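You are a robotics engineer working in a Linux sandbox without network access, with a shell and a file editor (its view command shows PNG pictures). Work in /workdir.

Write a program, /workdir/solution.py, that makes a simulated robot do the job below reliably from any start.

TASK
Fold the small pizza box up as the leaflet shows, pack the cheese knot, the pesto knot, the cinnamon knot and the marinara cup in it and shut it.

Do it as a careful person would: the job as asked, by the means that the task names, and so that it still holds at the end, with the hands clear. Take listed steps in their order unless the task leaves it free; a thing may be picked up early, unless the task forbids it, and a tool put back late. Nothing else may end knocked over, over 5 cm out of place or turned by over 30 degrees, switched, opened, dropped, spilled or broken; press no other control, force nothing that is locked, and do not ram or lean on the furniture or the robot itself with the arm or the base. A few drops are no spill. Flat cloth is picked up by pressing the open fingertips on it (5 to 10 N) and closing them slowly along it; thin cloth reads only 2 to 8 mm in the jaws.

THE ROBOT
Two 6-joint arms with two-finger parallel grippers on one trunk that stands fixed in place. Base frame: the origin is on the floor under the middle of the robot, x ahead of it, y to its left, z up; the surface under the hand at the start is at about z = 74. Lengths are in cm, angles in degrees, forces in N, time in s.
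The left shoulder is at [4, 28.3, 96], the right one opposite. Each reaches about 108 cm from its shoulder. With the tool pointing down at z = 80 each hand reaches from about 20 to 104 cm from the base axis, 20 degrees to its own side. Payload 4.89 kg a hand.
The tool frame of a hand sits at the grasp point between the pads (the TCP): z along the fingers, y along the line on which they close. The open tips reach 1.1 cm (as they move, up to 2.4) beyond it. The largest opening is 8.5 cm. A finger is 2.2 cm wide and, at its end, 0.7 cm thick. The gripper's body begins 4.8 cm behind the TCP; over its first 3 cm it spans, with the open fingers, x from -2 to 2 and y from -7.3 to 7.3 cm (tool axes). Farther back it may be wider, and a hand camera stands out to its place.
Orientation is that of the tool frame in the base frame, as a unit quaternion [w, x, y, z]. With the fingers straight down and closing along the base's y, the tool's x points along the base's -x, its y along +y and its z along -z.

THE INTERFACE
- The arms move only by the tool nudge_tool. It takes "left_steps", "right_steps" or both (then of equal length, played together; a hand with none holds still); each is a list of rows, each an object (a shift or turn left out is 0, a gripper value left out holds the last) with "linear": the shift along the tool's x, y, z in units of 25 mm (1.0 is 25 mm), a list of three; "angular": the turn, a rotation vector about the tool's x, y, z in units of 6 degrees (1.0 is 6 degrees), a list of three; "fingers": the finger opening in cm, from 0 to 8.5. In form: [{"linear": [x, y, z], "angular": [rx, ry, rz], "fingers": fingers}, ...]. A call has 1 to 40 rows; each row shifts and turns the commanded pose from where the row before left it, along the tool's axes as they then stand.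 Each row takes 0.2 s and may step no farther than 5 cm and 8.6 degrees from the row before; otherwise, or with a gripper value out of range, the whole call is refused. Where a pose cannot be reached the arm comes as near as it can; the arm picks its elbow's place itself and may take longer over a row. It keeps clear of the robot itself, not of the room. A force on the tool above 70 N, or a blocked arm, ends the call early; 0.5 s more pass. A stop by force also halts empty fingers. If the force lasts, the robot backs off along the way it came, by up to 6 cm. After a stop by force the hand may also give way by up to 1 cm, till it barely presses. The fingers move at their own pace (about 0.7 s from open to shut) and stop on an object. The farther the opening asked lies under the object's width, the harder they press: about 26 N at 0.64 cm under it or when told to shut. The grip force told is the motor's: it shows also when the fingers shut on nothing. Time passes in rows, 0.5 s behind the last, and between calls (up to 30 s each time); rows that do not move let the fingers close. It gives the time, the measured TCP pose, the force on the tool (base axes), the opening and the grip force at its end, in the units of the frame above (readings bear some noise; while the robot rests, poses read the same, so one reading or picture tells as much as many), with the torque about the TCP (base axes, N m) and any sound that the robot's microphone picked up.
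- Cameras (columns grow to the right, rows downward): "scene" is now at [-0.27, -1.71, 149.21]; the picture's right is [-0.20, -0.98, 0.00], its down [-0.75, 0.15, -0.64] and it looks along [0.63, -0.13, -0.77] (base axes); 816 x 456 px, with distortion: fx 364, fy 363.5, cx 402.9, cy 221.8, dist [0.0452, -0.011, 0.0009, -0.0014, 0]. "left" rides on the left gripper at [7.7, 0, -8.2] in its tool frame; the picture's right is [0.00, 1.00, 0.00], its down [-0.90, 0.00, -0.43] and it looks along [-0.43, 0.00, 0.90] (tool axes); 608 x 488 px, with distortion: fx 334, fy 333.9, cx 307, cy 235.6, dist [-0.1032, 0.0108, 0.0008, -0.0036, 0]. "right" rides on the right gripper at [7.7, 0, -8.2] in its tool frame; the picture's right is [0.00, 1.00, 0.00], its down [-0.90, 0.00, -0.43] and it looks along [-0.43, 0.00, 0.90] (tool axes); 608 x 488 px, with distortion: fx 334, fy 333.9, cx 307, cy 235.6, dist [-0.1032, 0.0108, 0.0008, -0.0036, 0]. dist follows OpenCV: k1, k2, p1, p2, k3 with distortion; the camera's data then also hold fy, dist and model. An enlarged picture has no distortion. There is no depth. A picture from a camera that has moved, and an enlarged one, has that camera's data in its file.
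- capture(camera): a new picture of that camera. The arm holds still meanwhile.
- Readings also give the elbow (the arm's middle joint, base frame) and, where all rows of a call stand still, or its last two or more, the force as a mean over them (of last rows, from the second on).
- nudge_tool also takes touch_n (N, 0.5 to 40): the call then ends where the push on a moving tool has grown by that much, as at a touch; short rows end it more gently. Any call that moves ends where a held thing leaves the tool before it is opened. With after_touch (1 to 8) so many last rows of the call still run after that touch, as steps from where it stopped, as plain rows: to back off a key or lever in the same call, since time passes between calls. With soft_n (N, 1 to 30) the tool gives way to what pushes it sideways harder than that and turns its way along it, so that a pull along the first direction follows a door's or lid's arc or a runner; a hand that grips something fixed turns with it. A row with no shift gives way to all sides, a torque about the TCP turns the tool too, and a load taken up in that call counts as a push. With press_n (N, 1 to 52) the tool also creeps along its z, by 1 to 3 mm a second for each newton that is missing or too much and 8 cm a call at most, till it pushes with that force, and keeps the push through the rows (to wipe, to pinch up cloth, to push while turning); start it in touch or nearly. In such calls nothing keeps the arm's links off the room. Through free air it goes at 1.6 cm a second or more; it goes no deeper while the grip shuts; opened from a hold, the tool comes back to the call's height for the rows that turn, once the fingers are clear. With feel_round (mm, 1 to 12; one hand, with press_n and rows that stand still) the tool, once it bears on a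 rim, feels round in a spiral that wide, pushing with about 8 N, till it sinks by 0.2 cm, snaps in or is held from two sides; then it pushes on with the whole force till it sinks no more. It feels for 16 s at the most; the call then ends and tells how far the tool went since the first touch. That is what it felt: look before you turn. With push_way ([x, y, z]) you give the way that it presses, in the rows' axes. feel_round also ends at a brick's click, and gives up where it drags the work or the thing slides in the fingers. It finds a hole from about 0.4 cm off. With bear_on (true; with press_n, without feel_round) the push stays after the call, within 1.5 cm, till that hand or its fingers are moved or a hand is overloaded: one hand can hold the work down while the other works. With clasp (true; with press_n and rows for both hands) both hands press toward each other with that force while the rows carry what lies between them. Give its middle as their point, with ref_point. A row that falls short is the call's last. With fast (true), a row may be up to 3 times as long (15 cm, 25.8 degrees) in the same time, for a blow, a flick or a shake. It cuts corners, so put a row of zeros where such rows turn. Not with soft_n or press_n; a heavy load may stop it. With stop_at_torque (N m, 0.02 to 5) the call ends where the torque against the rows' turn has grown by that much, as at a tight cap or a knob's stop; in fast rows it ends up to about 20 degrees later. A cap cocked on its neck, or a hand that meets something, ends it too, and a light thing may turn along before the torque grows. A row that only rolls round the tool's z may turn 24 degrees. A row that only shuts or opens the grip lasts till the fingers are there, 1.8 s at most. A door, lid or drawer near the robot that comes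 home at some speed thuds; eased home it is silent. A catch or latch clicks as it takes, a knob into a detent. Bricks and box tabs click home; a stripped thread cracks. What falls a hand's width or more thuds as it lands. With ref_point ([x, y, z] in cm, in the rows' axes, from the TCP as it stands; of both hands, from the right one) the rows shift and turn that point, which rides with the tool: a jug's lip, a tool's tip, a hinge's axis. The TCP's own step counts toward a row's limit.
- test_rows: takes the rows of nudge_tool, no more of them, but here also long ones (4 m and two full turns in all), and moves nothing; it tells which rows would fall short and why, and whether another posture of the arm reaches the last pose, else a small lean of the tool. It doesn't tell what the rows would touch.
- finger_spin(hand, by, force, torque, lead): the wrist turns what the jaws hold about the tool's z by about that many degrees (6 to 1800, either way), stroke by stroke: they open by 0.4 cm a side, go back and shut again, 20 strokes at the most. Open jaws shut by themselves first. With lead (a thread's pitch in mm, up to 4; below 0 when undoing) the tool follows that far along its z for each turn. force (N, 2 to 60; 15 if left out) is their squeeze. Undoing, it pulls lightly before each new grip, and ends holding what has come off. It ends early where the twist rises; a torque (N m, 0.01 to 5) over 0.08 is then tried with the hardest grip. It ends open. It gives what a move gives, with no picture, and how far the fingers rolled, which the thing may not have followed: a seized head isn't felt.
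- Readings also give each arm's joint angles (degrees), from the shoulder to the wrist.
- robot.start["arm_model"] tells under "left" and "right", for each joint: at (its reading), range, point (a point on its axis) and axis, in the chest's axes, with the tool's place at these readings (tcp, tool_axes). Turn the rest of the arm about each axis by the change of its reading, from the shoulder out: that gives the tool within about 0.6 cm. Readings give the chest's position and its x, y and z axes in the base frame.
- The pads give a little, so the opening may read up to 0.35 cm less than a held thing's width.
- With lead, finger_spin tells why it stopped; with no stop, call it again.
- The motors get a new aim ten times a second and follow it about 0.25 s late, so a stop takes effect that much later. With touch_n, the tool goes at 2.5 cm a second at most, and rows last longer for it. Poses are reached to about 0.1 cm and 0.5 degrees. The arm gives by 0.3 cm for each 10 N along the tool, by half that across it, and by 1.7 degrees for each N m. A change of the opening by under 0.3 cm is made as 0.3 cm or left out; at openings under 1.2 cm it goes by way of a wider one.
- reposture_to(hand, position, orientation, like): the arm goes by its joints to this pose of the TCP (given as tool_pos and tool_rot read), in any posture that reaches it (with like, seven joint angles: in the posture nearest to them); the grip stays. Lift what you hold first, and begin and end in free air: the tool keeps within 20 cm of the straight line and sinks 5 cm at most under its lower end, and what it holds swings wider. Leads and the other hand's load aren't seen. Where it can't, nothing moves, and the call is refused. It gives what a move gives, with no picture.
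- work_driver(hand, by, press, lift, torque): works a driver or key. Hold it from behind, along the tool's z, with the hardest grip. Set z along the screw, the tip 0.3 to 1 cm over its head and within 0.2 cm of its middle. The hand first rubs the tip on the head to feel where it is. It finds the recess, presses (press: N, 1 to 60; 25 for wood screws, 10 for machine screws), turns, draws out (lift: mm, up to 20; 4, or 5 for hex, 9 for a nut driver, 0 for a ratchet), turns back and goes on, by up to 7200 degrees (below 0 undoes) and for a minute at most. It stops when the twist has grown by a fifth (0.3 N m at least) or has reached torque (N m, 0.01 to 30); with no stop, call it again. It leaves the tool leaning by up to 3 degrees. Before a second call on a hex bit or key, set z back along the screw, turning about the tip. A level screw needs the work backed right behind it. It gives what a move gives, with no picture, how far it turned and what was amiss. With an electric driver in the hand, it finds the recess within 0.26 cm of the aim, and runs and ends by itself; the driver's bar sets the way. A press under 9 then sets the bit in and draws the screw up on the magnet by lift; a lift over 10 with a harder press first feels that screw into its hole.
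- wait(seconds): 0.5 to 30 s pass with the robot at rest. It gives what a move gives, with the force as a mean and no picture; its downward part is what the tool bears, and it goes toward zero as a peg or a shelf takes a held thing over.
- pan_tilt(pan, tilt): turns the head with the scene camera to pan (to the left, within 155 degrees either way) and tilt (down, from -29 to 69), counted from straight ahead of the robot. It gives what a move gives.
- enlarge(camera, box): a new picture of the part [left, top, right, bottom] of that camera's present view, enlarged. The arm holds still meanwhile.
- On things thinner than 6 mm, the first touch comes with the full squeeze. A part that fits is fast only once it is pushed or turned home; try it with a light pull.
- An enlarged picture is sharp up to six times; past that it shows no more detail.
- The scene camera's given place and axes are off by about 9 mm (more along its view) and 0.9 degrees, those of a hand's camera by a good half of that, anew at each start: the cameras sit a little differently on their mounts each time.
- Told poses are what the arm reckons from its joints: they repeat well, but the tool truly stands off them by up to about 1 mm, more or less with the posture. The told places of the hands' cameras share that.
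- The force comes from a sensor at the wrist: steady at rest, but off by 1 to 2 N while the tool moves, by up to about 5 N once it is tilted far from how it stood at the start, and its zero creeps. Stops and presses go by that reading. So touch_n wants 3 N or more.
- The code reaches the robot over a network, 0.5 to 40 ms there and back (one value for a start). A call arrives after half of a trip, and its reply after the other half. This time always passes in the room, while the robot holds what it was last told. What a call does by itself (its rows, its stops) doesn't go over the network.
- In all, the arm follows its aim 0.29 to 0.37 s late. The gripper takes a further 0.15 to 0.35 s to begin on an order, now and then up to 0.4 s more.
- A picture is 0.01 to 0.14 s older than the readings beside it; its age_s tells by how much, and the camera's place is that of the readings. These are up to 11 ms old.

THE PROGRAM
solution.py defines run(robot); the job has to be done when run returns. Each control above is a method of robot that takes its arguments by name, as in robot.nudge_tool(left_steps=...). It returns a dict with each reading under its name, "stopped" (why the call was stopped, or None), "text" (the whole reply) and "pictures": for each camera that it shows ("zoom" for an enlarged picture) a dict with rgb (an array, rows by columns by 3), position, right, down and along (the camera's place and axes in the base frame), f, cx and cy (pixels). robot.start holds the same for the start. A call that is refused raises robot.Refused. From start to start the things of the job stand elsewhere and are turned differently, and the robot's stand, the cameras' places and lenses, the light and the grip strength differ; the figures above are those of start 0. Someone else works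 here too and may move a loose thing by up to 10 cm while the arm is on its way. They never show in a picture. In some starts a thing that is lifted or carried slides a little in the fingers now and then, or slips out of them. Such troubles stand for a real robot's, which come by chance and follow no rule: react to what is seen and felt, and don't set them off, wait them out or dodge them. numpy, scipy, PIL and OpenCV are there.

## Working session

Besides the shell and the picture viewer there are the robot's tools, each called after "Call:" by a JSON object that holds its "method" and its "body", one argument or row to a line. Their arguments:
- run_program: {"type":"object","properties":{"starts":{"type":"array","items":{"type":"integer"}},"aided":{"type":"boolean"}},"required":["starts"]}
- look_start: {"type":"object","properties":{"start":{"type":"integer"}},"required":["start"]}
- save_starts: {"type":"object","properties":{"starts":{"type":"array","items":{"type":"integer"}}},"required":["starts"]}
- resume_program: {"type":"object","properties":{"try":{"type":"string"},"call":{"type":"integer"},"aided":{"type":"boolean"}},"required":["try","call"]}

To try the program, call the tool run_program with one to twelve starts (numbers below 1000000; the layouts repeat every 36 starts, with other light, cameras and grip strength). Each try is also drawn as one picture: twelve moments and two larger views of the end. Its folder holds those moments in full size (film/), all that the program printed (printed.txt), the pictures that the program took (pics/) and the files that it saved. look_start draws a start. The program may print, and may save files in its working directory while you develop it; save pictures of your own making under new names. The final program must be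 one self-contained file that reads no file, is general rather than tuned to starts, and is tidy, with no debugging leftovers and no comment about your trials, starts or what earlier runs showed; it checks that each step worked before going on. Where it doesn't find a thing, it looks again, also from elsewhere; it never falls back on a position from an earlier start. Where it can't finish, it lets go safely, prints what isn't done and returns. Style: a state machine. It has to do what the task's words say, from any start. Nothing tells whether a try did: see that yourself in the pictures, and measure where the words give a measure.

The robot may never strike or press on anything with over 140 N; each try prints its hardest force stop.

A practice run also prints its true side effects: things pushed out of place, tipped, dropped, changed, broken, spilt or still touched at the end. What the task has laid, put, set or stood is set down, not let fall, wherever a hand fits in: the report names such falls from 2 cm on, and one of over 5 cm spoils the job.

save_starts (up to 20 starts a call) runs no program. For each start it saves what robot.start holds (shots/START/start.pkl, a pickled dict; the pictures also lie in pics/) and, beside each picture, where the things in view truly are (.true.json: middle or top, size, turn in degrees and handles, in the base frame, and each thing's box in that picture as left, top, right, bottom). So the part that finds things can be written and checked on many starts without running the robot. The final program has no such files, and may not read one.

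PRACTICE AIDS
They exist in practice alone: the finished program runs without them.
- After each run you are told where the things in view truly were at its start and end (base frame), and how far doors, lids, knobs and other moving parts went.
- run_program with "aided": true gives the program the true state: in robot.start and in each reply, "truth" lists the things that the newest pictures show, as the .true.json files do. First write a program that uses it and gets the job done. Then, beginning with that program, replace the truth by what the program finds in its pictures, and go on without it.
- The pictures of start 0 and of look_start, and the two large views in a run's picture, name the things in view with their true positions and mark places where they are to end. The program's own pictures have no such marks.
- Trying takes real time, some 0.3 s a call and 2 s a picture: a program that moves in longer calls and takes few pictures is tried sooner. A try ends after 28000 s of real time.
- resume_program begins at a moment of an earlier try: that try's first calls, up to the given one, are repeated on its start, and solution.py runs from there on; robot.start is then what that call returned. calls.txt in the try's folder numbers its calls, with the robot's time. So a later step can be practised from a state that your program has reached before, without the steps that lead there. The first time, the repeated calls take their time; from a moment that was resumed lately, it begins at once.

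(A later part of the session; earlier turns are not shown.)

```bash
cd /workdir; cat src/f_move.py; cat dev/mk.py; cat dev/z_dev.py
```

```text
# ------------------------------------------------------------------------------------ moving

Pose = namedtuple('Pose', 'p R fingers', defaults=[None])


def shifted(pose, by):
    return pose._replace(p=pose.p + by)


def stepped(start, way, step, turn):
    """The poses of a way, with more put in between where a step would be too long."""
    poses = []
    for pose in way:
        spin = Rotation.from_matrix(start.R.T @ pose.R).as_rotvec(degrees=True)
        count = int(max(norm(pose.p - start.p) / step, norm(spin) / turn) - 1e-6) + 1
        poses += [Pose(start.p + (pose.p - start.p) * k / count,
                       start.R @ rot(unit(spin), norm(spin) * k / count), pose.fingers)
                  for k in range(1, count + 1)]
        start = pose
    return poses


def row_between(a, b):
    spin = Rotation.from_matrix(a.R.T @ b.R).as_rotvec(degrees=True)
    row = {'linear': np.round(a.R.T @ (b.p - a.p) / 2.5, 5).tolist(),
           'angular': np.round(spin / 6, 5).tolist()}
    return row if b.fingers is None else {**row, 'fingers': float(b.fingers)}


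def waypoints(hand, ends):
    """The given postures of an arm, the same lifted, and high ones all round in which it may wait."""
    arm = ARMS[hand]
    p, R, _ = arm.chain(A(ends))
    lifted, slack = arm.solve(p[:, None] + np.outer([6, 14, 24], UP), np.stack([R] * 3, 1))
    places = A([arm.base + out * heading(swing * arm.side) + up * UP for swing in range(-50, 80, 25)
                for out, up in ((36, 18), (52, 18), (42, 34))])
    waiting = arm.solve(places, A([down(180)] * len(places)))[0]
    waiting[:, 5] = np.resize(np.clip(A(ends)[:, 5], -120, 120), len(places))
    return np.concatenate([ends, lifted[slack > 0.5], waiting])


class Routes:
    """Free ways for both arms, moved one at a time along straight lines of their joint angles."""
    WIDE = 2.5

    def __init__(self, room, box, ends, openings):
        self.room, self.box, self.openings = room, box, openings
        self.postures = [waypoints(hand, ends[hand]) for hand in HANDS]
        self.shapes = [ARMS[hand].balls(q, openings[hand]) for hand, q in zip(HANDS, self.postures)]
        self.efforts = [(abs(q[:, None] - q) * (1.3, 1.3, 1, 1, 1, 0.8)).max(-1) for q in self.postures]
        left, right = map(self.clearance, self.shapes)
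        self.gaps = np.minimum(np.minimum.outer(left, right), ball_gap(self.shapes[0][:, None], self.shapes[1]) - 1)
        self.leg = lru_cache(None)(self.leg)

    def clearance(self, balls):
        return np.min([self.room.clearance(balls), (self.box.distance(balls) - RADII).min(-1),
                       balls[:, 0, 2] - TABLE - 6], 0)

    def leg(self, arm, a, b):
        a, b = self.postures[arm][[a, b]]
        path = np.linspace(a, b, 2 + int(abs(b - a).max() / 2.5))
        balls = ARMS[HANDS[arm]].balls(path, self.openings[HANDS[arm]])
        return path, balls, self.clearance(balls), abs(path - a)[:, :5].max(1) * 0.1

    def is_free(self, arm, before, after):
        """Whether one arm's move keeps wide of everything, but for its ends."""
        _, balls, clearance, along = self.leg(arm, before[arm], after[arm])
        least = np.minimum(np.minimum(self.gaps[before] + along, self.gaps[after] + along[::-1]) - 0.4, self.WIDE)
        return (clearance > least).all() and (ball_gap(balls, self.shapes[1 - arm][before[1 - arm]]) - 1 > least).all()

    def search(self, wanted):
        """The cheapest moves, as (hand, joint angles), from the first postures to a wanted pair."""
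        wanted = np.argwhere(wanted & (self.gaps > min(-0.5, self.gaps[0, 0])))
        if not len(wanted):
            return None
        usable = self.gaps >= min(self.WIDE, self.gaps[0, 0], self.gaps[tuple(wanted.T)].max()) - 0.4
        left = np.min([np.add.outer(self.efforts[0][i], self.efforts[1][j]) for i, j in wanted], 0)
        queue, came = [(0, 0, (0, 0), None, 0)], {}
        for _ in range(2500):
            if not queue:
                break
            _, cost, pair, before, arm = heapq.heappop(queue)
            if pair in came or (before and not self.is_free(arm, before, pair)):
                continue
            came[pair] = before, arm
            if left[pair] == 0:
                moves = []
                while came[pair][0]:
                    (before, arm), after = came[pair], pair
                    moves.insert(0, (HANDS[arm], self.leg(arm, before[arm], after[arm])[0]))
                    pair = before
                return moves
            for arm in (0, 1):
                for k, effort in enumerate(self.efforts[arm][pair[arm]] + 8):
                    after = (pair[0], k) if arm else (k, pair[1])
                    if usable[after] and after not in came:
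                        heapq.heappush(queue, (cost + effort + 1.3 * left[after], cost + effort, after, pair, arm))
        return None


class Motion:
    """Moves the arms, keeping them clear of the room, the box and each other."""

    def __init__(self, robot):
        self.robot, self.reading = robot, robot.start
        self.aim = {hand: self.pose(hand) for hand in HANDS}
        self.room, self.box = Room(), Box()

    def read(self, hand, what):
        return A(self.reading[f'{hand}_{what}'], float)

    def pose(self, hand):
        turn = Rotation.from_quat(np.roll(self.read(hand, 'tool_rot'), -1))
        return Pose(self.read(hand, 'tool_pos'), turn.as_matrix())

    def tip(self, hand):
        """Where the closed fingertips are, in the box frame."""
        pose = self.pose(hand)
        return self.box.local(pose.p + pose.R[:, 2] * TIP)

    def joints(self, hand):
        return ARMS[hand].solve(*self.pose(hand)[:2])[0]

    def shape(self, hand):
        return ARMS[hand].balls(self.joints(hand), self.read(hand, 'opening'))

    def at(self, tip, R, fingers=None):
        """The pose that puts the closed fingertips at a point of the box frame."""
        R = self.box.axes @ R
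        return Pose(self.box.world(tip) - R[:, 2] * TIP, R, fingers)

    def settle(self, *hands):
        self.aim.update({hand: self.pose(hand) for hand in hands})

    def go_together(self, ways, step=3.0, turn=6.0, rest=0, **options):
        """Move hands through their poses, then rest for some rows. Tells if a touch ended it."""
        paths = {hand: stepped(self.aim[hand], way, step, turn) for hand, way in ways.items()}
        count = max(map(len, paths.values())) + rest
        paths = {hand: [self.aim[hand]] + path + [path[-1]._replace(fingers=None)] * (count - len(path))
                 for hand, path in paths.items()}
        for first in range(0, count, 40):
            self.reading = self.robot.nudge_tool(**options, **{
                f'{hand}_steps': list(map(row_between, path[first:first + 40], path[first + 1:]))
                for hand, path in paths.items()})
            self.aim.update({hand: path[min(first + 40, count)]._replace(fingers=None)
                             for hand, path in paths.items()})
            stop = self.reading['stopped'] or ''
            if 'out of reach' in self.reading['text']:
                short = max(norm(self.pose(hand).p - self.aim[hand].p) for hand in ways)
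                self.settle(*ways)
                if short > 1 and not stop:
                    raise Trouble('an arm fell short of its pose')
            if stop:
                self.settle(*ways)
                if 'left the tool' in stop:
                    done = first + int(re.search(r'row (\d+)', stop)[1])
                    return self.go_together({hand: path[min(done + 1, count):] for hand, path in paths.items()},
                                            step, turn, **options)
                if 'touch_n' in options and 'changed by' in stop:
                    return True
                raise Trouble(stop)
        if 'press_n' in options:
            self.settle(*ways)
        return False

    def go(self, hand, way, **options):
        return self.go_together({hand: way}, **options)

    def stay(self, hand, fingers=None, rest=3, **options):
        """Stand still for some rows, perhaps setting the fingers."""
        self.go(hand, [self.aim[hand]._replace(fingers=fingers)], rest=rest, **options)

    def feel_along(self, hand, way, **options):
        """Move through free air with care; a touch that is met twice at one place is an obstacle."""
        met = np.inf
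        while self.go(hand, way, touch_n=6, **options):
            if norm(self.aim[hand].p - met) < 0.7:
                raise Trouble('something is in the way of the fingers')
            met, way = self.aim[hand].p, way[-1:]

    def land(self, hand, pose):
        """Come down until the fingers touch, which has to be near the pose."""
        self.feel_along(hand, [shifted(pose, 1.2 * UP)])
        if not self.go(hand, [shifted(pose, -1.2 * UP)], step=0.3, touch_n=4):
            raise Trouble('the fingers found nothing to press on')

    def pressing(self, hand, force):
        """The options of a move that pushes straight down; the arm gives more across the tool."""
        below = -self.aim[hand].R[2]
        way = unit(below * (1.5, 1.5, 1))
        return {'press_n': float(force * way @ below), 'push_way': way.tolist()}

    def rise(self, hand, height=HOVER):
        """Draw a hand back along its axis until its fingertips are so high, or as far as it can go."""
        self.settle(hand)
        load = self.read(hand, 'force')[2]
        if load > 5:
            self.go(hand, [shifted(self.aim[hand], UP * (load / 25 + 0.6))], step=0.8, rest=1)
            self.settle(hand)
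        p, R, _ = self.aim[hand]
        way = [Pose(p + R[:, 2] / R[2, 2] * lift, R) for lift in np.arange(0.5, height - self.tip(hand)[2] + 0.5, 0.5)]
        way = [pose for pose in way if ARMS[hand].solve(pose.p, R)[1] > 0.2]
        if way:
            self.go(hand, [way[0], way[-1]], rest=1)
            self.settle(hand)

    def travel(self, goals, sweep=None, sight=None):
        """Bring one hand or both to their poses through free air.

        A second arm without a goal keeps off the shapes in `sweep` and out of the balls of `sight`.
        """
        self.settle(*HANDS)
        ends = {hand: [self.joints(hand)] for hand in HANDS}
        openings = {hand: self.read(hand, 'opening') for hand in HANDS}
        for hand, pose in goals.items():
            ends[hand].append(ARMS[hand].solve(pose.p, pose.R)[0])
            openings[hand] = pose.fingers
        routes, wanted = Routes(self.room, self.box, ends, openings), []
        for hand, shapes, others in zip(HANDS, routes.shapes, routes.shapes[::-1]):
            if hand in goals:
                wanted.append(np.arange(len(shapes)) == 1)
                continue
            fine = ball_gap(shapes[:, None], others[1:2] if sweep is None else np.r_[others[1:2], sweep]).min(1) > 4
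            if sight is not None:
                fine &= (norm(shapes[:, :, None] - sight[:, :3]) > RADII[:, None] + sight[:, 3]).all((1, 2))
            wanted.append(fine)
        moves = routes.search(np.outer(*wanted))
        if moves is None:
            raise Blocked('there is no free way for the arms')
        for hand, legs in groupby(moves, lambda move: move[0]):
            self.follow(hand, np.concatenate([path for _, path in legs]), goals[hand].fingers if hand in goals else None)

    def follow(self, hand, path, fingers):
        p, R, _ = ARMS[hand].chain(path)
        effort = np.maximum(norm(np.diff(p, axis=0)) / 4.4, A(list(map(angle_between, R, R[1:]))) / 7.8)
        effort = np.r_[0, np.cumsum(effort + 1e-6)]
        marks = np.linspace(0, effort[-1], 2 + int(effort[-1]))[1:]
        p, R, _ = ARMS[hand].chain(np.stack([np.interp(marks, effort, joint) for joint in path.T], -1))
        self.go(hand, [Pose(*pose, fingers) for pose in zip(p, R)], step=4.9, turn=8.5, rest=1)
        self.settle(hand)


class Sight(Motion):
    """Takes the hand cameras to where they see, and keeps the picture of the box up to date."""
    CAMERA, GAZE = A([7.7, 0, -8.2]), A([-0.3, 0, 0.954])

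    def __init__(self, robot):
        super().__init__(robot)
        self.cameras = {hand: Camera() for hand in HANDS}
        self.locked, self.doubted = (), None

    def picture(self, hand):
        picture = self.robot.capture(camera=hand)['pictures'][hand]
        return View(picture, self.cameras[hand], zip(self.shape(OTHER[hand]), RADII + 0.5))

    def view_of(self, focus, distance, yaws, hands=HANDS):
        """The view, if there is one, from above a point, at the earliest of the yaws that suits."""
        options = []
        for hand in hands:
            arm, now = ARMS[hand], self.joints(hand)
            for rank, yaw in enumerate(yaws):
                for lean in (0, 12, 24, 36):
                    R = rot(heading(azimuth(arm.base - focus) + 90), lean) @ down(yaw, 17.5, yaw + 180)
                    for more in (0, 5, 10):
                        p = focus - R @ (self.GAZE * (distance + more) + self.CAMERA)
                        q, slack = arm.solve(p, R)
                        balls = arm.balls(q, 8.5)
                        if min(slack, self.room.clearance(balls), (self.box.distance(balls) - RADII).min()) > 1.5:
                            cost = 25 * rank + 12 * (lean + more) + abs(q - now).max() + 2 * norm(p - arm.base)
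                            options.append((cost, hand, Pose(p, R, 8.5)))
                            break
        for _, hand, pose in sorted(options, key=lambda option: option[0])[:8]:
            eye = pose.p + pose.R @ self.CAMERA
            with suppress(Blocked):
                self.travel({hand: pose}, sight=np.linspace([*eye, 4], [*focus, 22], 6))
                return [self.picture(hand)]
        return []

    def slack_folds(self):
        """The folds that spring, with how far they may be off."""
        return {name: 8 if name in FRONT else 3 for name, fold in self.box.folds.items() if abs(fold) > 5 and name not in self.locked}

    def locate(self, *hands):
        """Correct the box's pose from where the cameras are now.

        A doubt ends the step, unless the same pose was doubted before and has been inspected since.
        """
        box, share, _ = fit_box([self.picture(hand) for hand in hands], self.box, self.slack_folds())
        if share > 0.45 and self.box.is_near(box.pose, 1.5):
            self.box = self.box.at(box.pose)
        elif self.doubted is None or not self.box.is_near(self.doubted, 0.7):
            self.doubted = self.box.pose
            raise Trouble('the box is not where it was')

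    def inspect(self, names=(), focus=(0, 7)):
        """Look at the box from above; find its pose anew, and how far the named panels are folded."""
        views = []
        for turns, distance in (((0, 180, 30, 210, -30, 150, 60, 240, -60, 120), 38), ((90, 270, 60, 240), 46)):
            views += self.view_of(self.box.world([*focus, 0]), distance, self.box.pose[2] + A(turns))
            box = measure_box(views, self.box, names, self.slack_folds()) if views else None
            if box is not None:
                self.box = box
                return views
        raise Trouble('the box is not to be seen')
#!/usr/bin/env python3
# usage: mk.py [final] [o=1] [stop=name] [resume=runs/040_start0/state123.pkl]
import sys,glob,base64,zlib,py_compile
a=dict(x.split('=',1) if '=' in x else (x,1) for x in sys.argv[1:])
s=''.join(open(f).read() for f in sorted(glob.glob('/workdir/src/[a-y]_*.py')))
if 'final' not in a:
    r=base64.b64encode(zlib.compress(open(a['resume'],'rb').read(),9)).decode() if 'resume' in a else ''
    s+=f"\n\nOVERRIDE={a.get('o',0)}\nSTOP={a.get('stop')!r}\nRESUME={r!r}\n"+open('/workdir/dev/z_dev.py').read()+(open(a['extra']).read() if 'extra' in a else '')
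open('/workdir/solution.py','w').write(s); py_compile.compile('/workdir/solution.py',doraise=True); print('ok',len(s))


# ======================================================= development hook (not in the final program)
import pickle, time, base64, zlib, builtins, traceback
np.set_printoptions(precision=2, suppress=True, linewidth=200)
_log = open('log.txt', 'w')
def L(*a): _log.write(' '.join(str(x) for x in a) + '\n'); _log.flush()
def print(*a): L('!!', *a)
def short(n): return ''.join(w[0] for w in n.split()).upper() if ' ' in n else n.upper()
class Spy:
    def __init__(s, robot):
        s.r, s.start, s.Refused, s.n, s.T, s.clock, s.lastmove = robot, robot.start, robot.Refused, 0, {}, 0, 0
        s.take(robot.start)
    def take(s, r):
        s.seen = set()
        for t in r.get('truth') or []:
            n = t['name'].replace('small pizza box ', '').replace('lid wing', 'wing').replace('lid flap', 'flap')
            s.T[n] = t; s.seen.add(n)
        if 'clock' in r: s.clock, s.lastmove = r['clock'], s.n
        return r
    def __getattr__(s, name):
        def call(**k):
            s.n += 1; r = s.take(getattr(s.r, name)(**k))
            if name != 'capture':
                extra = [l[:150] for l in r['text'].split('\n') if not l.startswith(('left_', 'right_', 'chest', 'head pan', 'clock', 'left joints', 'right joints', 'stops so far'))]
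                J = s.job
                for h in HANDS:
                    if h + '_steps' in k:
                        L(f"  [{s.n}] t={s.clock} {h[0]} n{len(k[h+'_steps'])} tip {J.box.local(A(r[h+'_tool_pos'])+Rotation.from_quat(np.roll(r[h+'_tool_rot'],-1)).as_matrix()[:,2]*TIP)} F {A(r[h+'_force'])@J.box.axes} op {r[h+'_opening']} gf {r[h+'_grasp_force']}", *extra, '|', s.state())
            return r
        return call
    def box(s):
        if 'small pizza box' not in s.T: return None
        b = s.T['small pizza box']
        return Box([*b['centre'][:2], b['yaw']], {n: s.T[n]['now'] for n in BLANK if n in s.T and 'now' in s.T[n]})
    def state(s):
        b = s.box()
        if b is None: return ''
        return f"{b.pose} " + ' '.join(f"{short(n)}={b.folds[n]:.0f}" for n in BLANK if n in s.seen and abs(b.folds[n]) > 1.5)
DATA = []
def compare(self, tag, names=()):
    t = self.robot.box()
    if t is None: L(f' ~ {tag}', self.box.pose, ' '.join(f"{short(n)} {self.box.folds[n]:.0f}" for n in names)); return
    L(f' ~ [{self.robot.n}] {tag} err', np.r_[t.local(self.box.origin)[:2], wrap(self.box.pose[2] - t.pose[2])], ' '.join(f"{short(n)} {self.box.folds[n]:.0f}/{t.folds[n]:.0f}" for n in names))
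def cheat(self, names):
    t = self.robot.box()
    if OVERRIDE and t is not None:
        self.box = self.box.folded({n: t.folds[n] for n in BLANK if n not in self.locked})
        if OVERRIDE > 1 or norm((self.box.pose - t.pose)[:2]) > 0.7: self.box = self.box.at(t.pose)
_picture, _locate, _inspect, _choose, _judge = Sight.picture, Sight.locate, Sight.inspect, Job.choose, Job.judge
def picture(self, hand):
    v = _picture(self, hand); t = self.robot.box()
    DATA.append(dict(n=self.robot.n, hand=hand, other=self.shape(OTHER[hand]), tag=getattr(self, 'tag', None), task=self.task and self.task.name, prior=(self.box.pose, self.box.folds), locked=self.locked,
                     truth=t and (t.pose, t.folds), seen=set(self.robot.seen), things={n: self.robot.T[n]['centre'] for n in THINGS if n in self.robot.T}, camera=dict(vars(self.cameras[hand]))))
    return v
def looked(original, tag):
    def wrapper(self, *a, **k):
        names = (a[0] if a else ()) if tag == 'inspect' else ()
        self.tag = (tag, names, self.robot.n); out = []
        try:
            out = original(self, *a, **k)
        except Trouble as e:
            L(' ~ FAILED', tag, e)
            if not OVERRIDE or 'free way' in str(e) or 'short' in str(e): raise
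            self.box = self.box.at(self.robot.box().pose)
        finally:
            self.tag = None
        compare(self, tag, names); cheat(self, names)
        return out
    return wrapper
def choose(self):
    if self.views: self.views = []; compare(self, 'survey'); L(' things', {short(n): p - self.robot.T[n]['centre'][:2] if n in self.robot.T else p for n, p in self.places.items()})
    state = dict(maps=np.round(self.room.maps * 4).clip(-127, 127).astype(np.int8), box=(self.box.pose, self.box.folds), cameras={h: vars(c) for h, c in self.cameras.items()}, places=self.places, done=self.done, locked=self.locked, reading={k: v for k, v in self.reading.items() if k.startswith(('left_', 'right_'))})
    pickle.dump(state, open(f'state{self.robot.lastmove}.pkl', 'wb')); pickle.dump(DATA, open('looks.pkl', 'wb'))
    t0 = time.time(); nxt = _choose(self)
    if nxt: L(f'== [{self.robot.lastmove}] t={self.robot.clock} {nxt.__name__} {self.task.name if nxt.__name__ not in ("slide_box", "give_up") else ""} box {self.box.pose}')
    if nxt and sum(map(len, self.failures.values())) > 7: return None
    if nxt and STOP and (STOP in self.done or sum(map(len, self.failures.values())) > 2): return None
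    return nxt
def judge(self, worked):
    L(' ~ judge', self.task.name, 'ok' if worked else 'NOT OK'); return _judge(self, worked)
Sight.picture, Sight.locate, Sight.inspect, Job.choose, Job.judge = picture, looked(_locate, 'locate'), looked(_inspect, 'inspect'), choose, judge
def run(robot):
    spy = Spy(robot); job = spy.job = Job(spy); t0 = time.process_time()
    if RESUME:
        s = pickle.loads(zlib.decompress(base64.b64decode(RESUME)))
        job.room.maps = s['maps'].astype(np.float32) / 4; job.box = Box(*s['box']); job.places.update(s['places']); job.done, job.locked = s['done'], s['locked']
        for h in HANDS: vars(job.cameras[h]).update(s['cameras'][h])
        job.find_blank = job.choose
    try:
        job.run()
    except Exception:
        L(traceback.format_exc()); raise
    finally:
        pickle.dump(DATA, open('looks.pkl', 'wb')); L(f'== END t={spy.clock} calls {spy.n} cpu {time.process_time() - t0:.0f}', spy.state())
```

```bash
cd /workdir; cat src/a_base.py src/d_room.py
```

```text
"""Fold a small pizza box, pack three knots and a sauce cup into it and shut it.

Lengths are in cm, angles in degrees, forces in N. The box frame has its origin on the table
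under the middle of the box's base, x towards its right side, y towards its lid and z up.
"""
import heapq
import re
from collections import defaultdict, namedtuple
from contextlib import suppress
from functools import lru_cache, partial
from itertools import groupby, product

import cv2
import numpy as np
from scipy import ndimage, sparse
from scipy.optimize import linear_sum_assignment
from scipy.sparse.csgraph import dijkstra
from scipy.spatial.transform import Rotation

A = np.array
X, Y, UP = np.eye(3)
TABLE = 74.0
HANDS = ('left', 'right')
OTHER = {'left': 'right', 'right': 'left'}


class Trouble(Exception):
    """A step did not work out as it should."""


class Blocked(Trouble):
    """There is no free way for the arms; nothing has moved."""


# ---------------------------------------------------------------------------------- geometry

def sin(degrees):
    return np.sin(np.radians(degrees))


def cos(degrees):
    return np.cos(np.radians(degrees))


def dot(a, b):
    return (a * b).sum(-1)


def norm(v):
    return np.linalg.norm(v, axis=-1)


def unit(v):
    return v / (norm(v)[..., None] + 1e-12)


def wrap(degrees):
    return (degrees + 180) % 360 - 180


def heading(degrees):
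    return A([cos(degrees), sin(degrees), 0.0])


def azimuth(v):
    return np.degrees(np.arctan2(v[1], v[0]))


def rot(axis, degrees):
    x, y, z = axis
    cross = A([[0, -z, y], [z, 0, -x], [-y, x, 0]])
    return np.eye(3) + sin(degrees) * cross + (1 - cos(degrees)) * cross @ cross


def angle_between(R0, R1):
    return np.degrees(np.arccos(np.clip((np.trace(R0.T @ R1) - 1) / 2, -1, 1)))


def down(yaw, lean=0, toward=0):
    """Tool pointing down with its x along `yaw`, its body leaning to the azimuth `toward`."""
    return rot(heading(toward + 90), lean) @ rot(UP, yaw) @ np.diag([1.0, -1, -1])


# --------------------------------------------------------------------------------- the blank

CARD = 0.3
Panel = namedtuple('Panel', 'parent hinge out outline')


def cut_blank():
    """The panels as they lie flat: parent, a point on the crease, outward azimuth, outline."""
    def band(y0, half0, y1, half1):
        return [(-half0, y0), (half0, y0), (half1, y1), (-half1, y1)]

    panels = {
        'base': (None, (0, 0), 0, band(-9.65, 9.15, 9.65, 9.15)),
        'front wall': ('base', (0, -9.65), -90, band(-9.65, 9.15, -14.7, 9.15)),
        'wall top': ('front wall', (0, -14.7), -90, band(-14.7, 8.8, -15.45, 8.8)),
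        'inner wall': ('wall top', (0, -15.45), -90, band(-15.45, 8.8, -20.15, 8.6)),
        'back wall': ('base', (0, 9.65), 90, band(9.65, 9.0, 14.75, 9.0)),
        'lid': ('back wall', (0, 14.75), 90, band(14.75, 8.65, 33.1, 8.65)),
        'flap': ('lid', (0, 33.1), 90, band(33.1, 8.2, 37.35, 7.05)),
    }
    side = A([(9.15, -9.35), (14.25, -9.35), (14.25, 9.35), (9.15, 9.35)])
    ear = A([(9.35, 9.35), (14.05, 9.35), (14.05, 13.15), (13.1, 15.18), (9.35, 15.18)])
    wing = A([(8.65, 15.3), (10.3, 16.2), (12, 18.2), (13, 20.2), (13, 30.85), (8.65, 32.4)])
    for hand, sx in (('right', 1), ('left', -1)):
        panels[f'{hand} side'] = ('base', (9.15 * sx, 0), 90 - 90 * sx, side * (sx, 1))
        panels[f'{hand} wing'] = ('lid', (8.65 * sx, 25.5), 90 - 90 * sx, wing * (sx, 1))
        for end, sy in (('front', -1), ('back', 1)):
            panels[f'{hand} {end} ear'] = (f'{hand} side', (11.7 * sx, 9.35 * sy), 90 * sy,
                                           ear * (sx, sy))
    blank = {}
    for name, (parent, hinge, out, outline) in panels.items():
        outline = A(outline, float)
        if cv2.contourArea(outline.astype(np.float32), oriented=True) < 0:
            outline = outline[::-1]
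        blank[name] = Panel(parent, A([*hinge, CARD / 2]), out,
                            np.c_[outline, np.full(len(outline), CARD / 2)])
    return blank


BLANK = cut_blank()


class Box:
    """Where the box lies and how far each of its panels is folded."""

    def __init__(self, pose=(0, 0, 0), folds=()):
        self.pose = A(pose, float)
        self.folds = {**dict.fromkeys(BLANK, 0.0), **dict(folds)}
        self.origin = A([pose[0], pose[1], TABLE])
        self.axes = rot(UP, pose[2])
        self.frames = {}
        for name, panel in BLANK.items():
            R, t = self.frames[panel.parent] if panel.parent else (self.axes, self.origin)
            bend = rot(heading(panel.out - 90), self.folds[name])
            self.frames[name] = R @ bend, t + R @ (panel.hinge - bend @ panel.hinge)

    def at(self, pose):
        return Box(pose, self.folds)

    def folded(self, folds):
        return Box(self.pose, {**self.folds, **folds})

    def is_near(self, pose, within):
        return norm(np.r_[(self.pose - pose)[:2], wrap(self.pose[2] - pose[2]) * 0.3]) < within

    def world(self, points):
        return self.origin + A(points, float) @ self.axes.T

    def local(self, points):
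        return (points - self.origin) @ self.axes

    def corners(self, name):
        R, t = self.frames[name]
        return BLANK[name].outline @ R.T + t

    def distance(self, points):
        """From points to the nearest panel that stands off the table."""
        nearest = np.full(points.shape[:-1], 99.0)
        for name, (R, t) in self.frames.items():
            if self.corners(name)[:, 2].max() > TABLE + 1:
                outline, flat = BLANK[name].outline, (points - t) @ R
                gap = norm(flat - np.clip(flat, outline.min(0), outline.max(0))) - CARD / 2
                nearest = np.minimum(nearest, gap)
        return nearest

    def outline(self):
        """Points along the edges of all panels, in the box frame."""
        rings = [self.corners(name) for name in BLANK]
        return self.local(np.concatenate([ring + (np.roll(ring, 1, 0) - ring) * k / 4
                                          for ring in rings for k in range(4)]))

    def pierced(self, eye, points):
        """For each panel, at what share of the way from the eye to each point the ray meets it."""
        shares = []
        for name, (R, t) in self.frames.items():
            outline = BLANK[name].outline
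            start, ray = (eye - t) @ R, (points - eye) @ R
            share = (CARD / 2 - start[2]) / np.where(abs(ray[:, 2]) < 1e-6, 1e-6, ray[:, 2])
            outward = np.cross(np.roll(outline, -1, 0) - outline, UP)
            inside = ((start + ray * share[:, None]) @ outward.T < dot(outline, outward)).all(1)
            shares.append(np.where(inside & (share > 0), share, np.inf))
        return A(shares)


# ---------------------------------------------------------------------------------- the table

THINGS = ('cheese knot', 'pesto knot', 'cinnamon knot', 'marinara cup')


def footprint(box, grow=0.0):
    """The map cells under the box."""
    mask = np.zeros(GRID_SIZE, np.uint8)
    for name in BLANK:
        cells = (box.corners(name)[:, 1::-1] - GRID_LOW[::-1]) / CELL
        cv2.fillConvexPoly(mask, np.round(cells).astype(np.int32), 1)
    return depth_in(mask == 0) <= grow


def depth_in(mask):
    """How far inside the mask each cell lies; below 0 outside it."""
    if mask.all() or not mask.any():
        return np.full(mask.shape, 99.0 if mask.any() else -99.0)
    return CELL * (ndimage.distance_transform_edt(mask) - ndimage.distance_transform_edt(~mask))


def learn_colours(views, box):
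    """Take each camera's colours of card and table from the flat blank and its surroundings."""
    on, around = footprint(box, -1.5), footprint(box, 7) & ~footprint(box, 2)
    for camera in {view.camera for view in views}:
        laid = [(view.from_above(view.colour)[..., :2], view.from_above(view.seen) > 0.99)
                for view in views if view.camera is camera]
        card = np.concatenate([colour[on & seen] for colour, seen in laid])
        table = np.concatenate([colour[around & seen] for colour, seen in laid])
        if len(card) > 500:
            camera.card = np.median(card, 0)
            camera.table = camera.card + (-0.18, 0.32)
            grey = table[norm(table - camera.table) < 0.12]
            if len(grey) > 200:
                camera.table = np.median(grey, 0)


def ground_in(view, blank):
    """Which cells a view shows as bare table top (or mat), as the floor below, and at all."""
    smooth = cv2.GaussianBlur(view.colour, (0, 0), 1.5)
    light = cv2.GaussianBlur(view.colour[..., 2], (0, 0), 0.8)
    rough = view.from_above(cv2.morphologyEx(light, cv2.MORPH_GRADIENT, np.ones((5, 5))))
    tint = view.from_above(smooth)[..., :2] - view.camera.table
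    seen = (view.from_above(view.seen) > 0.99) & (norm(GRID - view.eye[:2]) < 1.5 * (view.eye[2] - TABLE))
    grey = seen & (norm(tint) < 0.1) & (tint[..., 0] - tint[..., 1] < 0.085) & (rough < 0.13)
    mat = ndimage.binary_opening(seen & (tint[..., 0] < -0.3), iterations=2)
    known = ndimage.binary_dilation(mat, iterations=3) | blank
    parts, _ = ndimage.label(ndimage.binary_opening(grey | known, iterations=2))
    sizes = np.bincount(parts.ravel())
    joined = np.isin(parts, parts[blank]) | (sizes[parts] * CELL ** 2 > 900)
    floor = seen & (tint[..., 0] > 0.28) & (tint[..., 1] > -0.35) & ~blank
    return joined & (parts > 0) & (grey | mat), floor, seen


def best_rectangle(votes):
    """The turned rectangle on the map that holds the most votes, as a mask."""
    centre = (np.argwhere(votes > 0).mean(0) * CELL + GRID_LOW)
    steps = np.arange(-120, 120.0)
    plane = np.stack(np.meshgrid(steps, steps, indexing='ij'), -1)

    def best_at(yaw):
        cells = (centre + plane @ rot(UP, yaw)[:2, :2].T - GRID_LOW) / CELL
        turned = View.read(votes, cells[..., ::-1]) - 1e-3
        limits = [[100, 140], [100, 140]]
        for axis in (0, 1, 0, 1, 0, 1):
            total = np.cumsum(turned.take(range(*limits[1 - axis]), 1 - axis).sum(1 - axis))
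            end = (total - np.minimum.accumulate(total)).argmax()
            begin = total[:end + 1].argmin()
            limits[axis] = [begin + 1, max(end + 1, begin + 2)]
        return total[end] - total[begin], yaw, limits

    _, yaw, _ = max(best_at(yaw) for yaw in np.arange(0, 90, 3.0))
    _, yaw, limits = max(best_at(yaw + more) for more in np.arange(-2.5, 2.6, 0.5))
    along = (GRID - centre) @ rot(UP, yaw)[:2, :2] - steps[0] + 0.5
    return ((along > A(limits)[:, 0]) & (along < A(limits)[:, 1])).all(-1)


def blobs(likeness, least, most):
    """The middles of the round patches of a map whose area lies between two bounds."""
    parts, count = ndimage.label(ndimage.binary_opening(ndimage.binary_fill_holes(likeness > 0.5)))
    found = []
    for number, window in enumerate(ndimage.find_objects(parts), 1):
        window = tuple(slice(max(0, each.start - 1), each.stop + 1) for each in window)
        part = parts[window] == number
        weight = np.maximum(likeness[window], ndimage.binary_erosion(part)) * ndimage.binary_dilation(part)
        if least < weight.sum() * CELL ** 2 < most:
            middle = (GRID[window] * weight[..., None]).sum((0, 1)) / weight.sum()
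            if norm(GRID[window][part] - middle).max() < 3.4:
                found.append(middle)
    return found


def doughy(colour):
    """How much colours, taken against the table's, look like a knot."""
    return np.clip((-colour[..., 1] - 0.42) / 0.12, 0, 1) * (colour[..., 0] > -0.1)


def find_things(view):
    """The knots and cups that a view shows, as (middle, colour) and as middles."""
    colour = cv2.GaussianBlur(view.colour, (0, 0), 0.8) - np.r_[view.camera.table, 0].astype(np.float32)
    seen = ndimage.binary_erosion(view.from_above(view.seen, 2) > 0.99, iterations=5)
    seen &= norm(GRID - view.eye[:2]) < view.eye[2] - TABLE
    low, high = view.from_above(colour, 1.7), view.from_above(colour, 3.05)
    red = np.clip((high[..., 0] + high[..., 1] - 0.06) / 0.1, 0, 1) * (high[..., 0] > 0.1)

    def cell(middle):
        return tuple(np.round((middle - GRID_LOW) / CELL).astype(int))

    knots = [(middle, np.median(low[norm(GRID - middle) < 1.5], 0))
             for middle in blobs(doughy(low), 8, 24) if seen[cell(middle)]]
    return knots, [middle for middle in blobs(red, 12, 30)
                   if seen[cell(middle)] and red[abs(norm(GRID - middle) - 4.2) < 0.6].mean() < 0.15]


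def name_things(knots, cups):
    """Tell apart three knots and a cup that stand together: the reddest, then the brightest."""
    for cup in sorted(cups, key=lambda cup: sum(norm(knot[0] - cup) for knot in knots)):
        near = [knot for knot in knots if norm(knot[0] - cup) < 22]
        if len(near) == 3:
            near.sort(key=lambda knot: knot[1][0])
            pesto, cheese = sorted(near[:2], key=lambda knot: knot[1][2])
            return dict(zip(THINGS, (cheese[0], pesto[0], near[2][0], cup)))
    return None


def tray_under(things):
    """The map cells of the square tray on which the things stand two by two."""
    places = A(list(things.values()))
    offsets = (places - places.mean(0)) @ (1, 1j)
    yaw = np.degrees(np.angle((offsets ** 4).sum())) / 4 + 45
    return (abs((GRID - places.mean(0)) @ rot(UP, yaw)[:2, :2]) < 9.7).all(-1)


class Room:
    """The table top and what stands on it, as maps of distances."""
    TALL, LOW = 28.0, 3.5

    def __init__(self):
        self.maps = np.full(GRID_SIZE + (3,), 99, np.float32)
        self.maps[..., 1] = 31 - GRID[..., 0]

    def chart(self, views, box, tray):
        """Until this is done, tall things are taken to stand everywhere ahead of the robot."""
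        blank = footprint(box, 1.5)
        bare, floor, seen = np.any([ground_in(view, blank) for view in views], 0)
        top = best_rectangle(np.where(bare & ~floor, 1, -1.0 * (floor & ~bare)).astype(np.float32))
        free = ndimage.binary_closing(bare | blank | (depth_in(tray) > -3), iterations=4)
        tall = ndimage.binary_opening(seen & ~free & (depth_in(top) > 2.5), iterations=5)
        parts, _ = ndimage.label(tall)
        tall |= depth_in(tall & (np.bincount(parts.ravel())[parts] * CELL ** 2 < 300)) > -5
        self.maps = np.dstack([depth_in(top), -depth_in(tall), -depth_in(tray) - 0.5])

    def lookup(self, points):
        """At each point: how far it is inside the table's edge, from tall things and from the tray."""
        cells = np.round((points[..., :2] - GRID_LOW) / CELL).astype(int)
        cells = np.clip(cells, 0, A(GRID_SIZE) - 1)
        return np.moveaxis(self.maps[cells[..., 0], cells[..., 1]], -1, 0)

    def clearance(self, balls):
        """How far an arm stays off the table and the things on it; the fingers may touch the table."""
        _, tall, low = self.lookup(balls)
        height = balls[..., 2] - TABLE
        gap = np.minimum(*(np.where((away > 0) & (over > 0), np.hypot(away, over), np.maximum(away, over))
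                           for away, over in ((tall, height - self.TALL), (low, height - self.LOW))))
        gap[..., 4:] = np.minimum(gap[..., 4:], height[..., 4:] + 1)
        return (gap - RADII).min(-1)
```

```bash
cd /workdir; python3 dev/mk.py o=0; cat dev/br.py; cat dev/lg.sh; cat dev/sh.sh
```

```text
ok 101780
#!/usr/bin/env python3
# brief: one line per run
import sys,glob,re,os
for d in sorted(sum([glob.glob('/workdir/runs/'+a) or glob.glob('/workdir/runs/'+a+'*') for a in sys.argv[1:]],[])):
    out=[]
    for l in open(d+'/log.txt'):
        m=re.match(r'== \[(\d+)\] t=\S+ (\w+) (.*?) ?box',l)
        if m: out.append(('/' if m[2]=='slide_box' else 'GIVEUP' if m[2]=='give_up' else ''.join(w[0] for w in m[3].split()) if ' ' in m[3] else m[3])+'@'+m[1])
        elif l.startswith('!!'): out.append('<'+l[3:].strip()[:70]+'>')
        elif 'FAILED' in l: out.append('<F '+l[10:17].strip()+'>')
        elif 'NOT OK' in l: out.append('X')
        elif 'Error' in l or l.startswith('== END'): out.append(l.strip()[:150])
    print(os.path.basename(d),*out)
#!/bin/bash
# summary of logs: lg.sh 041 [pattern] [width]; exact folder name wins over a prefix
ds=/workdir/runs/$1; [ -d $ds ] || ds=$(ls -d /workdir/runs/$1*)
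for d in $ds; do echo "#### $(basename $d)"; grep -E "${2:-^==|^!!|^ ~|^ things|Error|^Traceback|File}" $d/log.txt | sed -E 's/ +/ /g; s/\[ /[/g' | cut -c1-${3:-170}; done
#!/bin/bash
# sh.sh RUN FROM TO [width]: calls of a log
awk -v a=$2 -v b=$3 '{ if (match($0,/\[[0-9]+\]/)) { n=substr($0,RSTART+1,RLENGTH-2)+0 }; if (n>=a && n<=b) print }' /workdir/runs/$1/log.txt | sed -E 's/ +/ /g; s/\[ /[/g; s/ \]/]/g; s/stopped in row ([0-9]+) \([a-z]+ hand\): the force on the tool changed[^|]*/TOUCH\1 /; s/stopped in row ([0-9]+) \(([a-z]+) hand\): the force on the tool passed[^|]*/LIMIT\1\2 /; s/ op 0.0 gf [0-9.]+//; s/ t=[0-9.]+//; s/([0-9]\.[0-9])[0-9]+( [-0-9. ]+\] *(op|\||TOU|LIM))/\1\2/g' | sed -E "s/ (${5:-XXX})=-?[0-9]+//g" | cut -c1-${4:-170}
```

Call:
{"method": "run_program", "body": {
  "starts": [19,20,21,22,24,26,27,28,32,33,34,35],
  "aided": true
}}

```text
start 19: the program ran to its end; ended at 1174 s after 501 calls; force stops 0; side effects: none; picture: runs/050_start19/film.png
truly, at the start (base frame, cm): small pizza box middle [75.5, -29.1, 74.1], turned -160.0 degrees; cheese knot middle [53.5, 1.6, 75.7], turned 153.0 degrees; small pizza box inside top [75.6, -29.2, 74.3], turned -160.0 degrees; pesto knot middle [46.1, 5.4, 75.7], turned -157.0 degrees; cinnamon knot middle [49.7, -5.9, 75.7], turned -107.0 degrees; marinara cup middle [42.2, -2.0, 75.7], turned 153.0 degrees; small pizza box right side middle [64.5, -33.2, 74.1], turned to 0.0 degrees (shut 90.0, open 0.0); small pizza box right front ear middle [60.3, -21.7, 74.1], turned to -0.0 degrees (shut 90.0, open 0.0); order tray middle [47.9, -0.2, 74.6], turned 153.0 degrees; small pizza box right back ear middle [68.8, -44.6, 74.1], turned to 0.0 degrees (shut 90.0,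 open 0.0); small pizza box front wall middle [71.2, -17.6, 74.1], turned to -0.0 degrees (shut 90.0, open 0.0); small pizza box wall top middle [70.2, -14.9, 74.1], turned to -0.0 degrees (shut 90.0, open 0.0); small pizza box inner wall middle [69.2, -12.3, 74.1], turned to -0.0 degrees (shut 90.0, open 0.0); small pizza box back wall middle [79.8, -40.5, 74.1], turned to -0.0 degrees (shut 90.0, open 0.0); small pizza box right lid wing middle [73.9, -55.6, 74.1], turned to 0.0 degrees (shut 90.0, open 0.0); small pizza box left side middle [86.5, -25.0, 74.1], turned to -0.0 degrees (shut 90.0, open 0.0)
truly, at the end (base frame, cm): small pizza box middle [76.4, -25.3, 74.1], turned -177.0 degrees; cheese knot middle [73.3, -29.3, 75.6], turned 156.0 degrees; small pizza box inside top [76.4, -25.5, 74.3], turned -177.0 degrees; pesto knot middle [80.2, -28.9, 75.6], turned -150.0 degrees; cinnamon knot middle [72.9, -22.4, 75.6], turned -100.0 degrees; marinara cup middle [79.5, -21.9, 75.6], turned 145.0 degrees; small pizza box wall top middle [76.0, -16.0, 79.3], turned to 86.6 degrees (shut 90.0, open 0.0); small pizza box front wall middle [76.0, -15.6, 76.7], turned to 89.4 degrees (shut 90.0, open 0.0); small pizza box lid flap middle [76.0, -16.8, 77.3], turned to 87.8 degrees (shut 90.0, open 0.0); small pizza box inner wall middle [76.0, -16.4, 76.8], turned to 92.6 degrees (shut 90.0, open 0.0); small pizza box lid middle [76.5, -26.0, 79.3], turned to 91.9 degrees (shut 90.0, open 0.0); small pizza box left lid wing middle [85.1, -25.3, 77.3], turned to 91.6 degrees (shut 90.0, open 0.0); small pizza box left side middle [85.6, -24.9, 76.7], turned to 90.3 degrees (shut 90.0, open 0.0); small pizza box left back ear middle [83.1, -34.3, 76.7], turned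 to 90.7 degrees (shut 90.0, open 0.0); small pizza box right lid wing middle [67.8, -26.1, 77.3], turned to 92.0 degrees (shut 90.0, open 0.0); small pizza box back wall middle [76.9, -35.1, 76.7], turned to 87.6 degrees (shut 90.0, open 0.0)
truly, parts that move: small pizza box right side turns from 90 (shut) to 0 (open) degrees: 0 at the start, 0 to 156.4 on the way, 90 at the end; small pizza box right front ear turns from 90 (shut) to 0 (open) degrees: -0 at the start, -63.6 to 162.4 on the way, 89.6 at the end; small pizza box right back ear turns from 90 (shut) to 0 (open) degrees: 0 at the start, -63.6 to 161.7 on the way, 90.7 at the end; small pizza box front wall turns from 90 (shut) to 0 (open) degrees: -0 at the start, -0.5 to 90.5 on the way, 89.4 at the end; small pizza box wall top turns from 90 (shut) to 0 (open) degrees: -0 at the start, -0.1 to 97.4 on the way, 86.6 at the end; small pizza box inner wall turns from 90 (shut) to 0 (open) degrees: -0 at the start, -0 to 99 on the way, 92.6 at the end; small pizza box back wall turns from 90 (shut) to 0 (open) degrees: -0 at the start, -2.3 to 90.5 on the way, 87.6 at the end; small pizza box right lid wing turns from 90 (shut) to 0 (open) degrees: 0 at the start, 0 to 158.8 on the way, 92 at the end

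start 20: the program ran to its end; ended at 1097 s after 487 calls; force stops 0; side effects: none; picture: runs/050_start20/film.png
truly, at the start (base frame, cm): small pizza box middle [76.0, -2.1, 74.1], turned -152.0 degrees; cheese knot middle [56.7, 24.6, 75.7], turned 71.0 degrees; small pizza box inside top [76.1, -2.3, 74.3], turned -152.0 degrees; pesto knot middle [59.4, 32.6, 75.7], turned 121.0 degrees; cinnamon knot middle [48.7, 27.3, 75.7], turned 171.0 degrees; marinara cup middle [51.4, 35.3, 75.7], turned 71.0 degrees; small pizza box right side middle [65.6, -7.7, 74.1], turned to 0.0 degrees (shut 90.0, open 0.0); small pizza box right front ear middle [59.9, 3.2, 74.1], turned to -0.0 degrees (shut 90.0, open 0.0); small pizza box right back ear middle [71.4, -18.4, 74.1], turned to 0.0 degrees (shut 90.0, open 0.0); order tray middle [54.1, 29.9, 74.6], turned 71.0 degrees; small pizza box front wall middle [70.2, 8.7, 74.1], turned to -0.0 degrees (shut 90.0, open 0.0); small pizza box wall top middle [68.9, 11.2, 74.1], turned to -0.0 degrees (shut 90.0, open 0.0); small pizza box inner wall middle [67.5, 13.7, 74.1], turned to -0.0 degrees (shut 90.0, open 0.0); small pizza box back wall middle [81.7, -12.9, 74.1], turned to -0.0 degrees (shut 90.0, open 0.0); small pizza box right lid wing middle [78.0, -28.6, 74.1], turned to 0.0 degrees (shut 90.0, open 0.0); small pizza box left side middle [86.3, 3.4, 74.1], turned to 0.0 degrees (shut 90.0, open 0.0)
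truly, at the end (base frame, cm): small pizza box inside top [58.3, 1.1, 74.3], turned -147.0 degrees; small pizza box lid middle [58.6, 0.7, 78.9], turned to 93.5 degrees (shut 90.0, open 0.0); small pizza box wall top middle [53.2, 9.1, 79.3], turned to 81.2 degrees (shut 90.0, open 0.0); small pizza box right lid wing middle [51.2, -3.7, 76.9], turned to 92.2 degrees (shut 90.0, open 0.0); small pizza box right side middle [50.5, -3.7, 76.7], turned to 89.7 degrees (shut 90.0, open 0.0); small pizza box inner wall middle [53.4, 8.8, 76.8], turned to 97.9 degrees (shut 90.0, open 0.0); small pizza box lid flap middle [53.6, 8.5, 76.5], turned to 86.5 degrees (shut 90.0, open 0.0); small pizza box front wall middle [53.0, 9.4, 76.7], turned to 89.5 degrees (shut 90.0, open 0.0); small pizza box back wall middle [63.5, -6.9, 76.7], turned to 88.6 degrees (shut 90.0, open 0.0); small pizza box left lid wing middle [65.7, 5.7, 76.9], turned to 91.4 degrees (shut 90.0, open 0.0); small pizza box left side middle [65.9, 6.2, 76.7], turned to 90.4 degrees (shut 90.0, open 0.0); order tray middle [54.1, 29.9, 74.6], turned 71.0 degrees
truly, parts that move: small pizza box right side turns from 90 (shut) to 0 (open) degrees: 0 at the start, 0 to 154.4 on the way, 89.7 at the end; small pizza box right front ear turns from 90 (shut) to 0 (open) degrees: -0 at the start, -57 to 163.2 on the way, 89.6 at the end; small pizza box right back ear turns from 90 (shut) to 0 (open) degrees: 0 at the start, -56.9 to 160 on the way, 90.3 at the end; small pizza box front wall turns from 90 (shut) to 0 (open) degrees: -0 at the start, -0.1 to 90.5 on the way, 89.5 at the end; small pizza box wall top turns from 90 (shut) to 0 (open) degrees: -0 at the start, -0.1 to 97.3 on the way, 81.2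 at the end; small pizza box inner wall turns from 90 (shut) to 0 (open) degrees: -0 at the start, -0 to 108.6 on the way, 97.9 at the end; small pizza box back wall turns from 90 (shut) to 0 (open) degrees: -0 at the start, -0.4 to 90.5 on the way, 88.6 at the end; small pizza box right lid wing turns from 90 (shut) to 0 (open) degrees: 0 at the start, 0 to 159.2 on the way, 92.2 at the end

start 21: the program ran to its end; ended at 1045 s after 469 calls; force stops 0; side effects: none; picture: runs/050_start21/film.png
truly, at the start (base frame, cm): small pizza box middle [74.6, -23.5, 74.1], turned -175.0 degrees; cheese knot middle [70.3, 22.8, 75.7], turned -113.0 degrees; small pizza box inside top [74.6, -23.7, 74.3], turned -175.0 degrees; pesto knot middle [67.1, 15.1, 75.7], turned -63.0 degrees; cinnamon knot middle [78.1, 19.6, 75.7], turned -13.0 degrees; marinara cup middle [74.8, 11.8, 75.7], turned -113.0 degrees; small pizza box right side middle [62.9, -24.6, 74.1], turned to 0.0 degrees (shut 90.0, open 0.0); small pizza box right front ear middle [61.8, -12.4, 74.1], turned to -0.0 degrees (shut 90.0, open 0.0); small pizza box right back ear middle [64.0, -36.7, 74.1], turned to 0.0 degrees (shut 90.0, open 0.0); small pizza box front wall middle [73.4, -11.3, 74.1], turned to -0.0 degrees (shut 90.0, open 0.0); small pizza box wall top middle [73.2, -8.4, 74.1], turned to -0.0 degrees (shut 90.0, open 0.0); order tray middle [72.6, 17.3, 74.6], turned -113.0 degrees; small pizza box inner wall middle [72.9, -5.6, 74.1], turned to 0.0 degrees (shut 90.0, open 0.0); small pizza box back wall middle [75.7, -35.7, 74.1], turned to -0.0 degrees (shut 90.0, open 0.0); small pizza box left side middle [86.2, -22.4, 74.1], turned to 0.0 degrees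 (shut 90.0, open 0.0); small pizza box right lid wing middle [66.1, -48.6, 74.1], turned to 0.0 degrees (shut 90.0, open 0.0)
truly, at the end (base frame, cm): small pizza box middle [68.3, -18.2, 74.1], turned 167.0 degrees; cheese knot middle [64.1, -21.1, 75.6], turned -102.0 degrees; small pizza box inside top [68.3, -18.4, 74.3], turned 167.0 degrees; pesto knot middle [70.6, -22.5, 75.6], turned -53.0 degrees; cinnamon knot middle [65.7, -14.4, 75.6], turned -3.0 degrees; marinara cup middle [72.5, -15.9, 75.6], turned -107.0 degrees; small pizza box wall top middle [70.5, -9.1, 79.3], turned to 88.0 degrees (shut 90.0, open 0.0); small pizza box front wall middle [70.6, -8.8, 76.7], turned to 89.4 degrees (shut 90.0, open 0.0); small pizza box lid flap middle [70.3, -9.9, 77.2], turned to 87.8 degrees (shut 90.0, open 0.0); small pizza box inner wall middle [70.4, -9.5, 76.8], turned to 91.2 degrees (shut 90.0, open 0.0); small pizza box lid middle [68.2, -18.9, 79.3], turned to 91.9 degrees (shut 90.0, open 0.0); small pizza box right lid wing middle [59.9, -16.6, 77.3], turned to 92.3 degrees (shut 90.0, open 0.0); small pizza box right side middle [59.4, -16.1, 76.7], turned to 90.3 degrees (shut 90.0, open 0.0); small pizza box right back ear middle [60.1, -25.7, 76.7], turned to 92.3 degrees (shut 90.0, open 0.0); order tray middle [72.6, 17.3, 74.6], turned -113.0 degrees; small pizza box back wall middle [66.0, -27.7, 76.7], turned to 87.8 degrees (shut 90.0, open 0.0)
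truly, parts that move: small pizza box right side turns from 90 (shut) to 0 (open) degrees: 0 at the start, 0 to 159.5 on the way, 90.3 at the end; small pizza box right front ear turns from 90 (shut) to 0 (open) degrees: -0 at the start, -73.7 to 162.7 on the way, 89.6 at the end; small pizza box right back ear turns from 90 (shut) to 0 (open) degrees: 0 at the start, -73.7 to 169 on the way, 92.3 at the end; small pizza box front wall turns from 90 (shut) to 0 (open) degrees: -0 at the start, -0 to 90.5 on the way, 89.4 at the end; small pizza box wall top turns from 90 (shut) to 0 (open) degrees: -0 at the start, -0.3 to 97.3 on the way, 88 at the end; small pizza box inner wall turns from 90 (shut) to 0 (open) degrees: 0 at the start, -0.1 to 109.8 on the way, 91.2 at the end; small pizza box back wall turns from 90 (shut) to 0 (open) degrees: -0 at the start, -0.1 to 90.6 on the way, 87.8 at the end; small pizza box left side turns from 90 (shut) to 0 (open) degrees: 0 at the start, 0 to 157.8 on the way, 90.4 at the end

start 22: the program ran to its end; ended at 1098 s after 460 calls; force stops 0; side effects: none; picture: runs/050_start22/film.png
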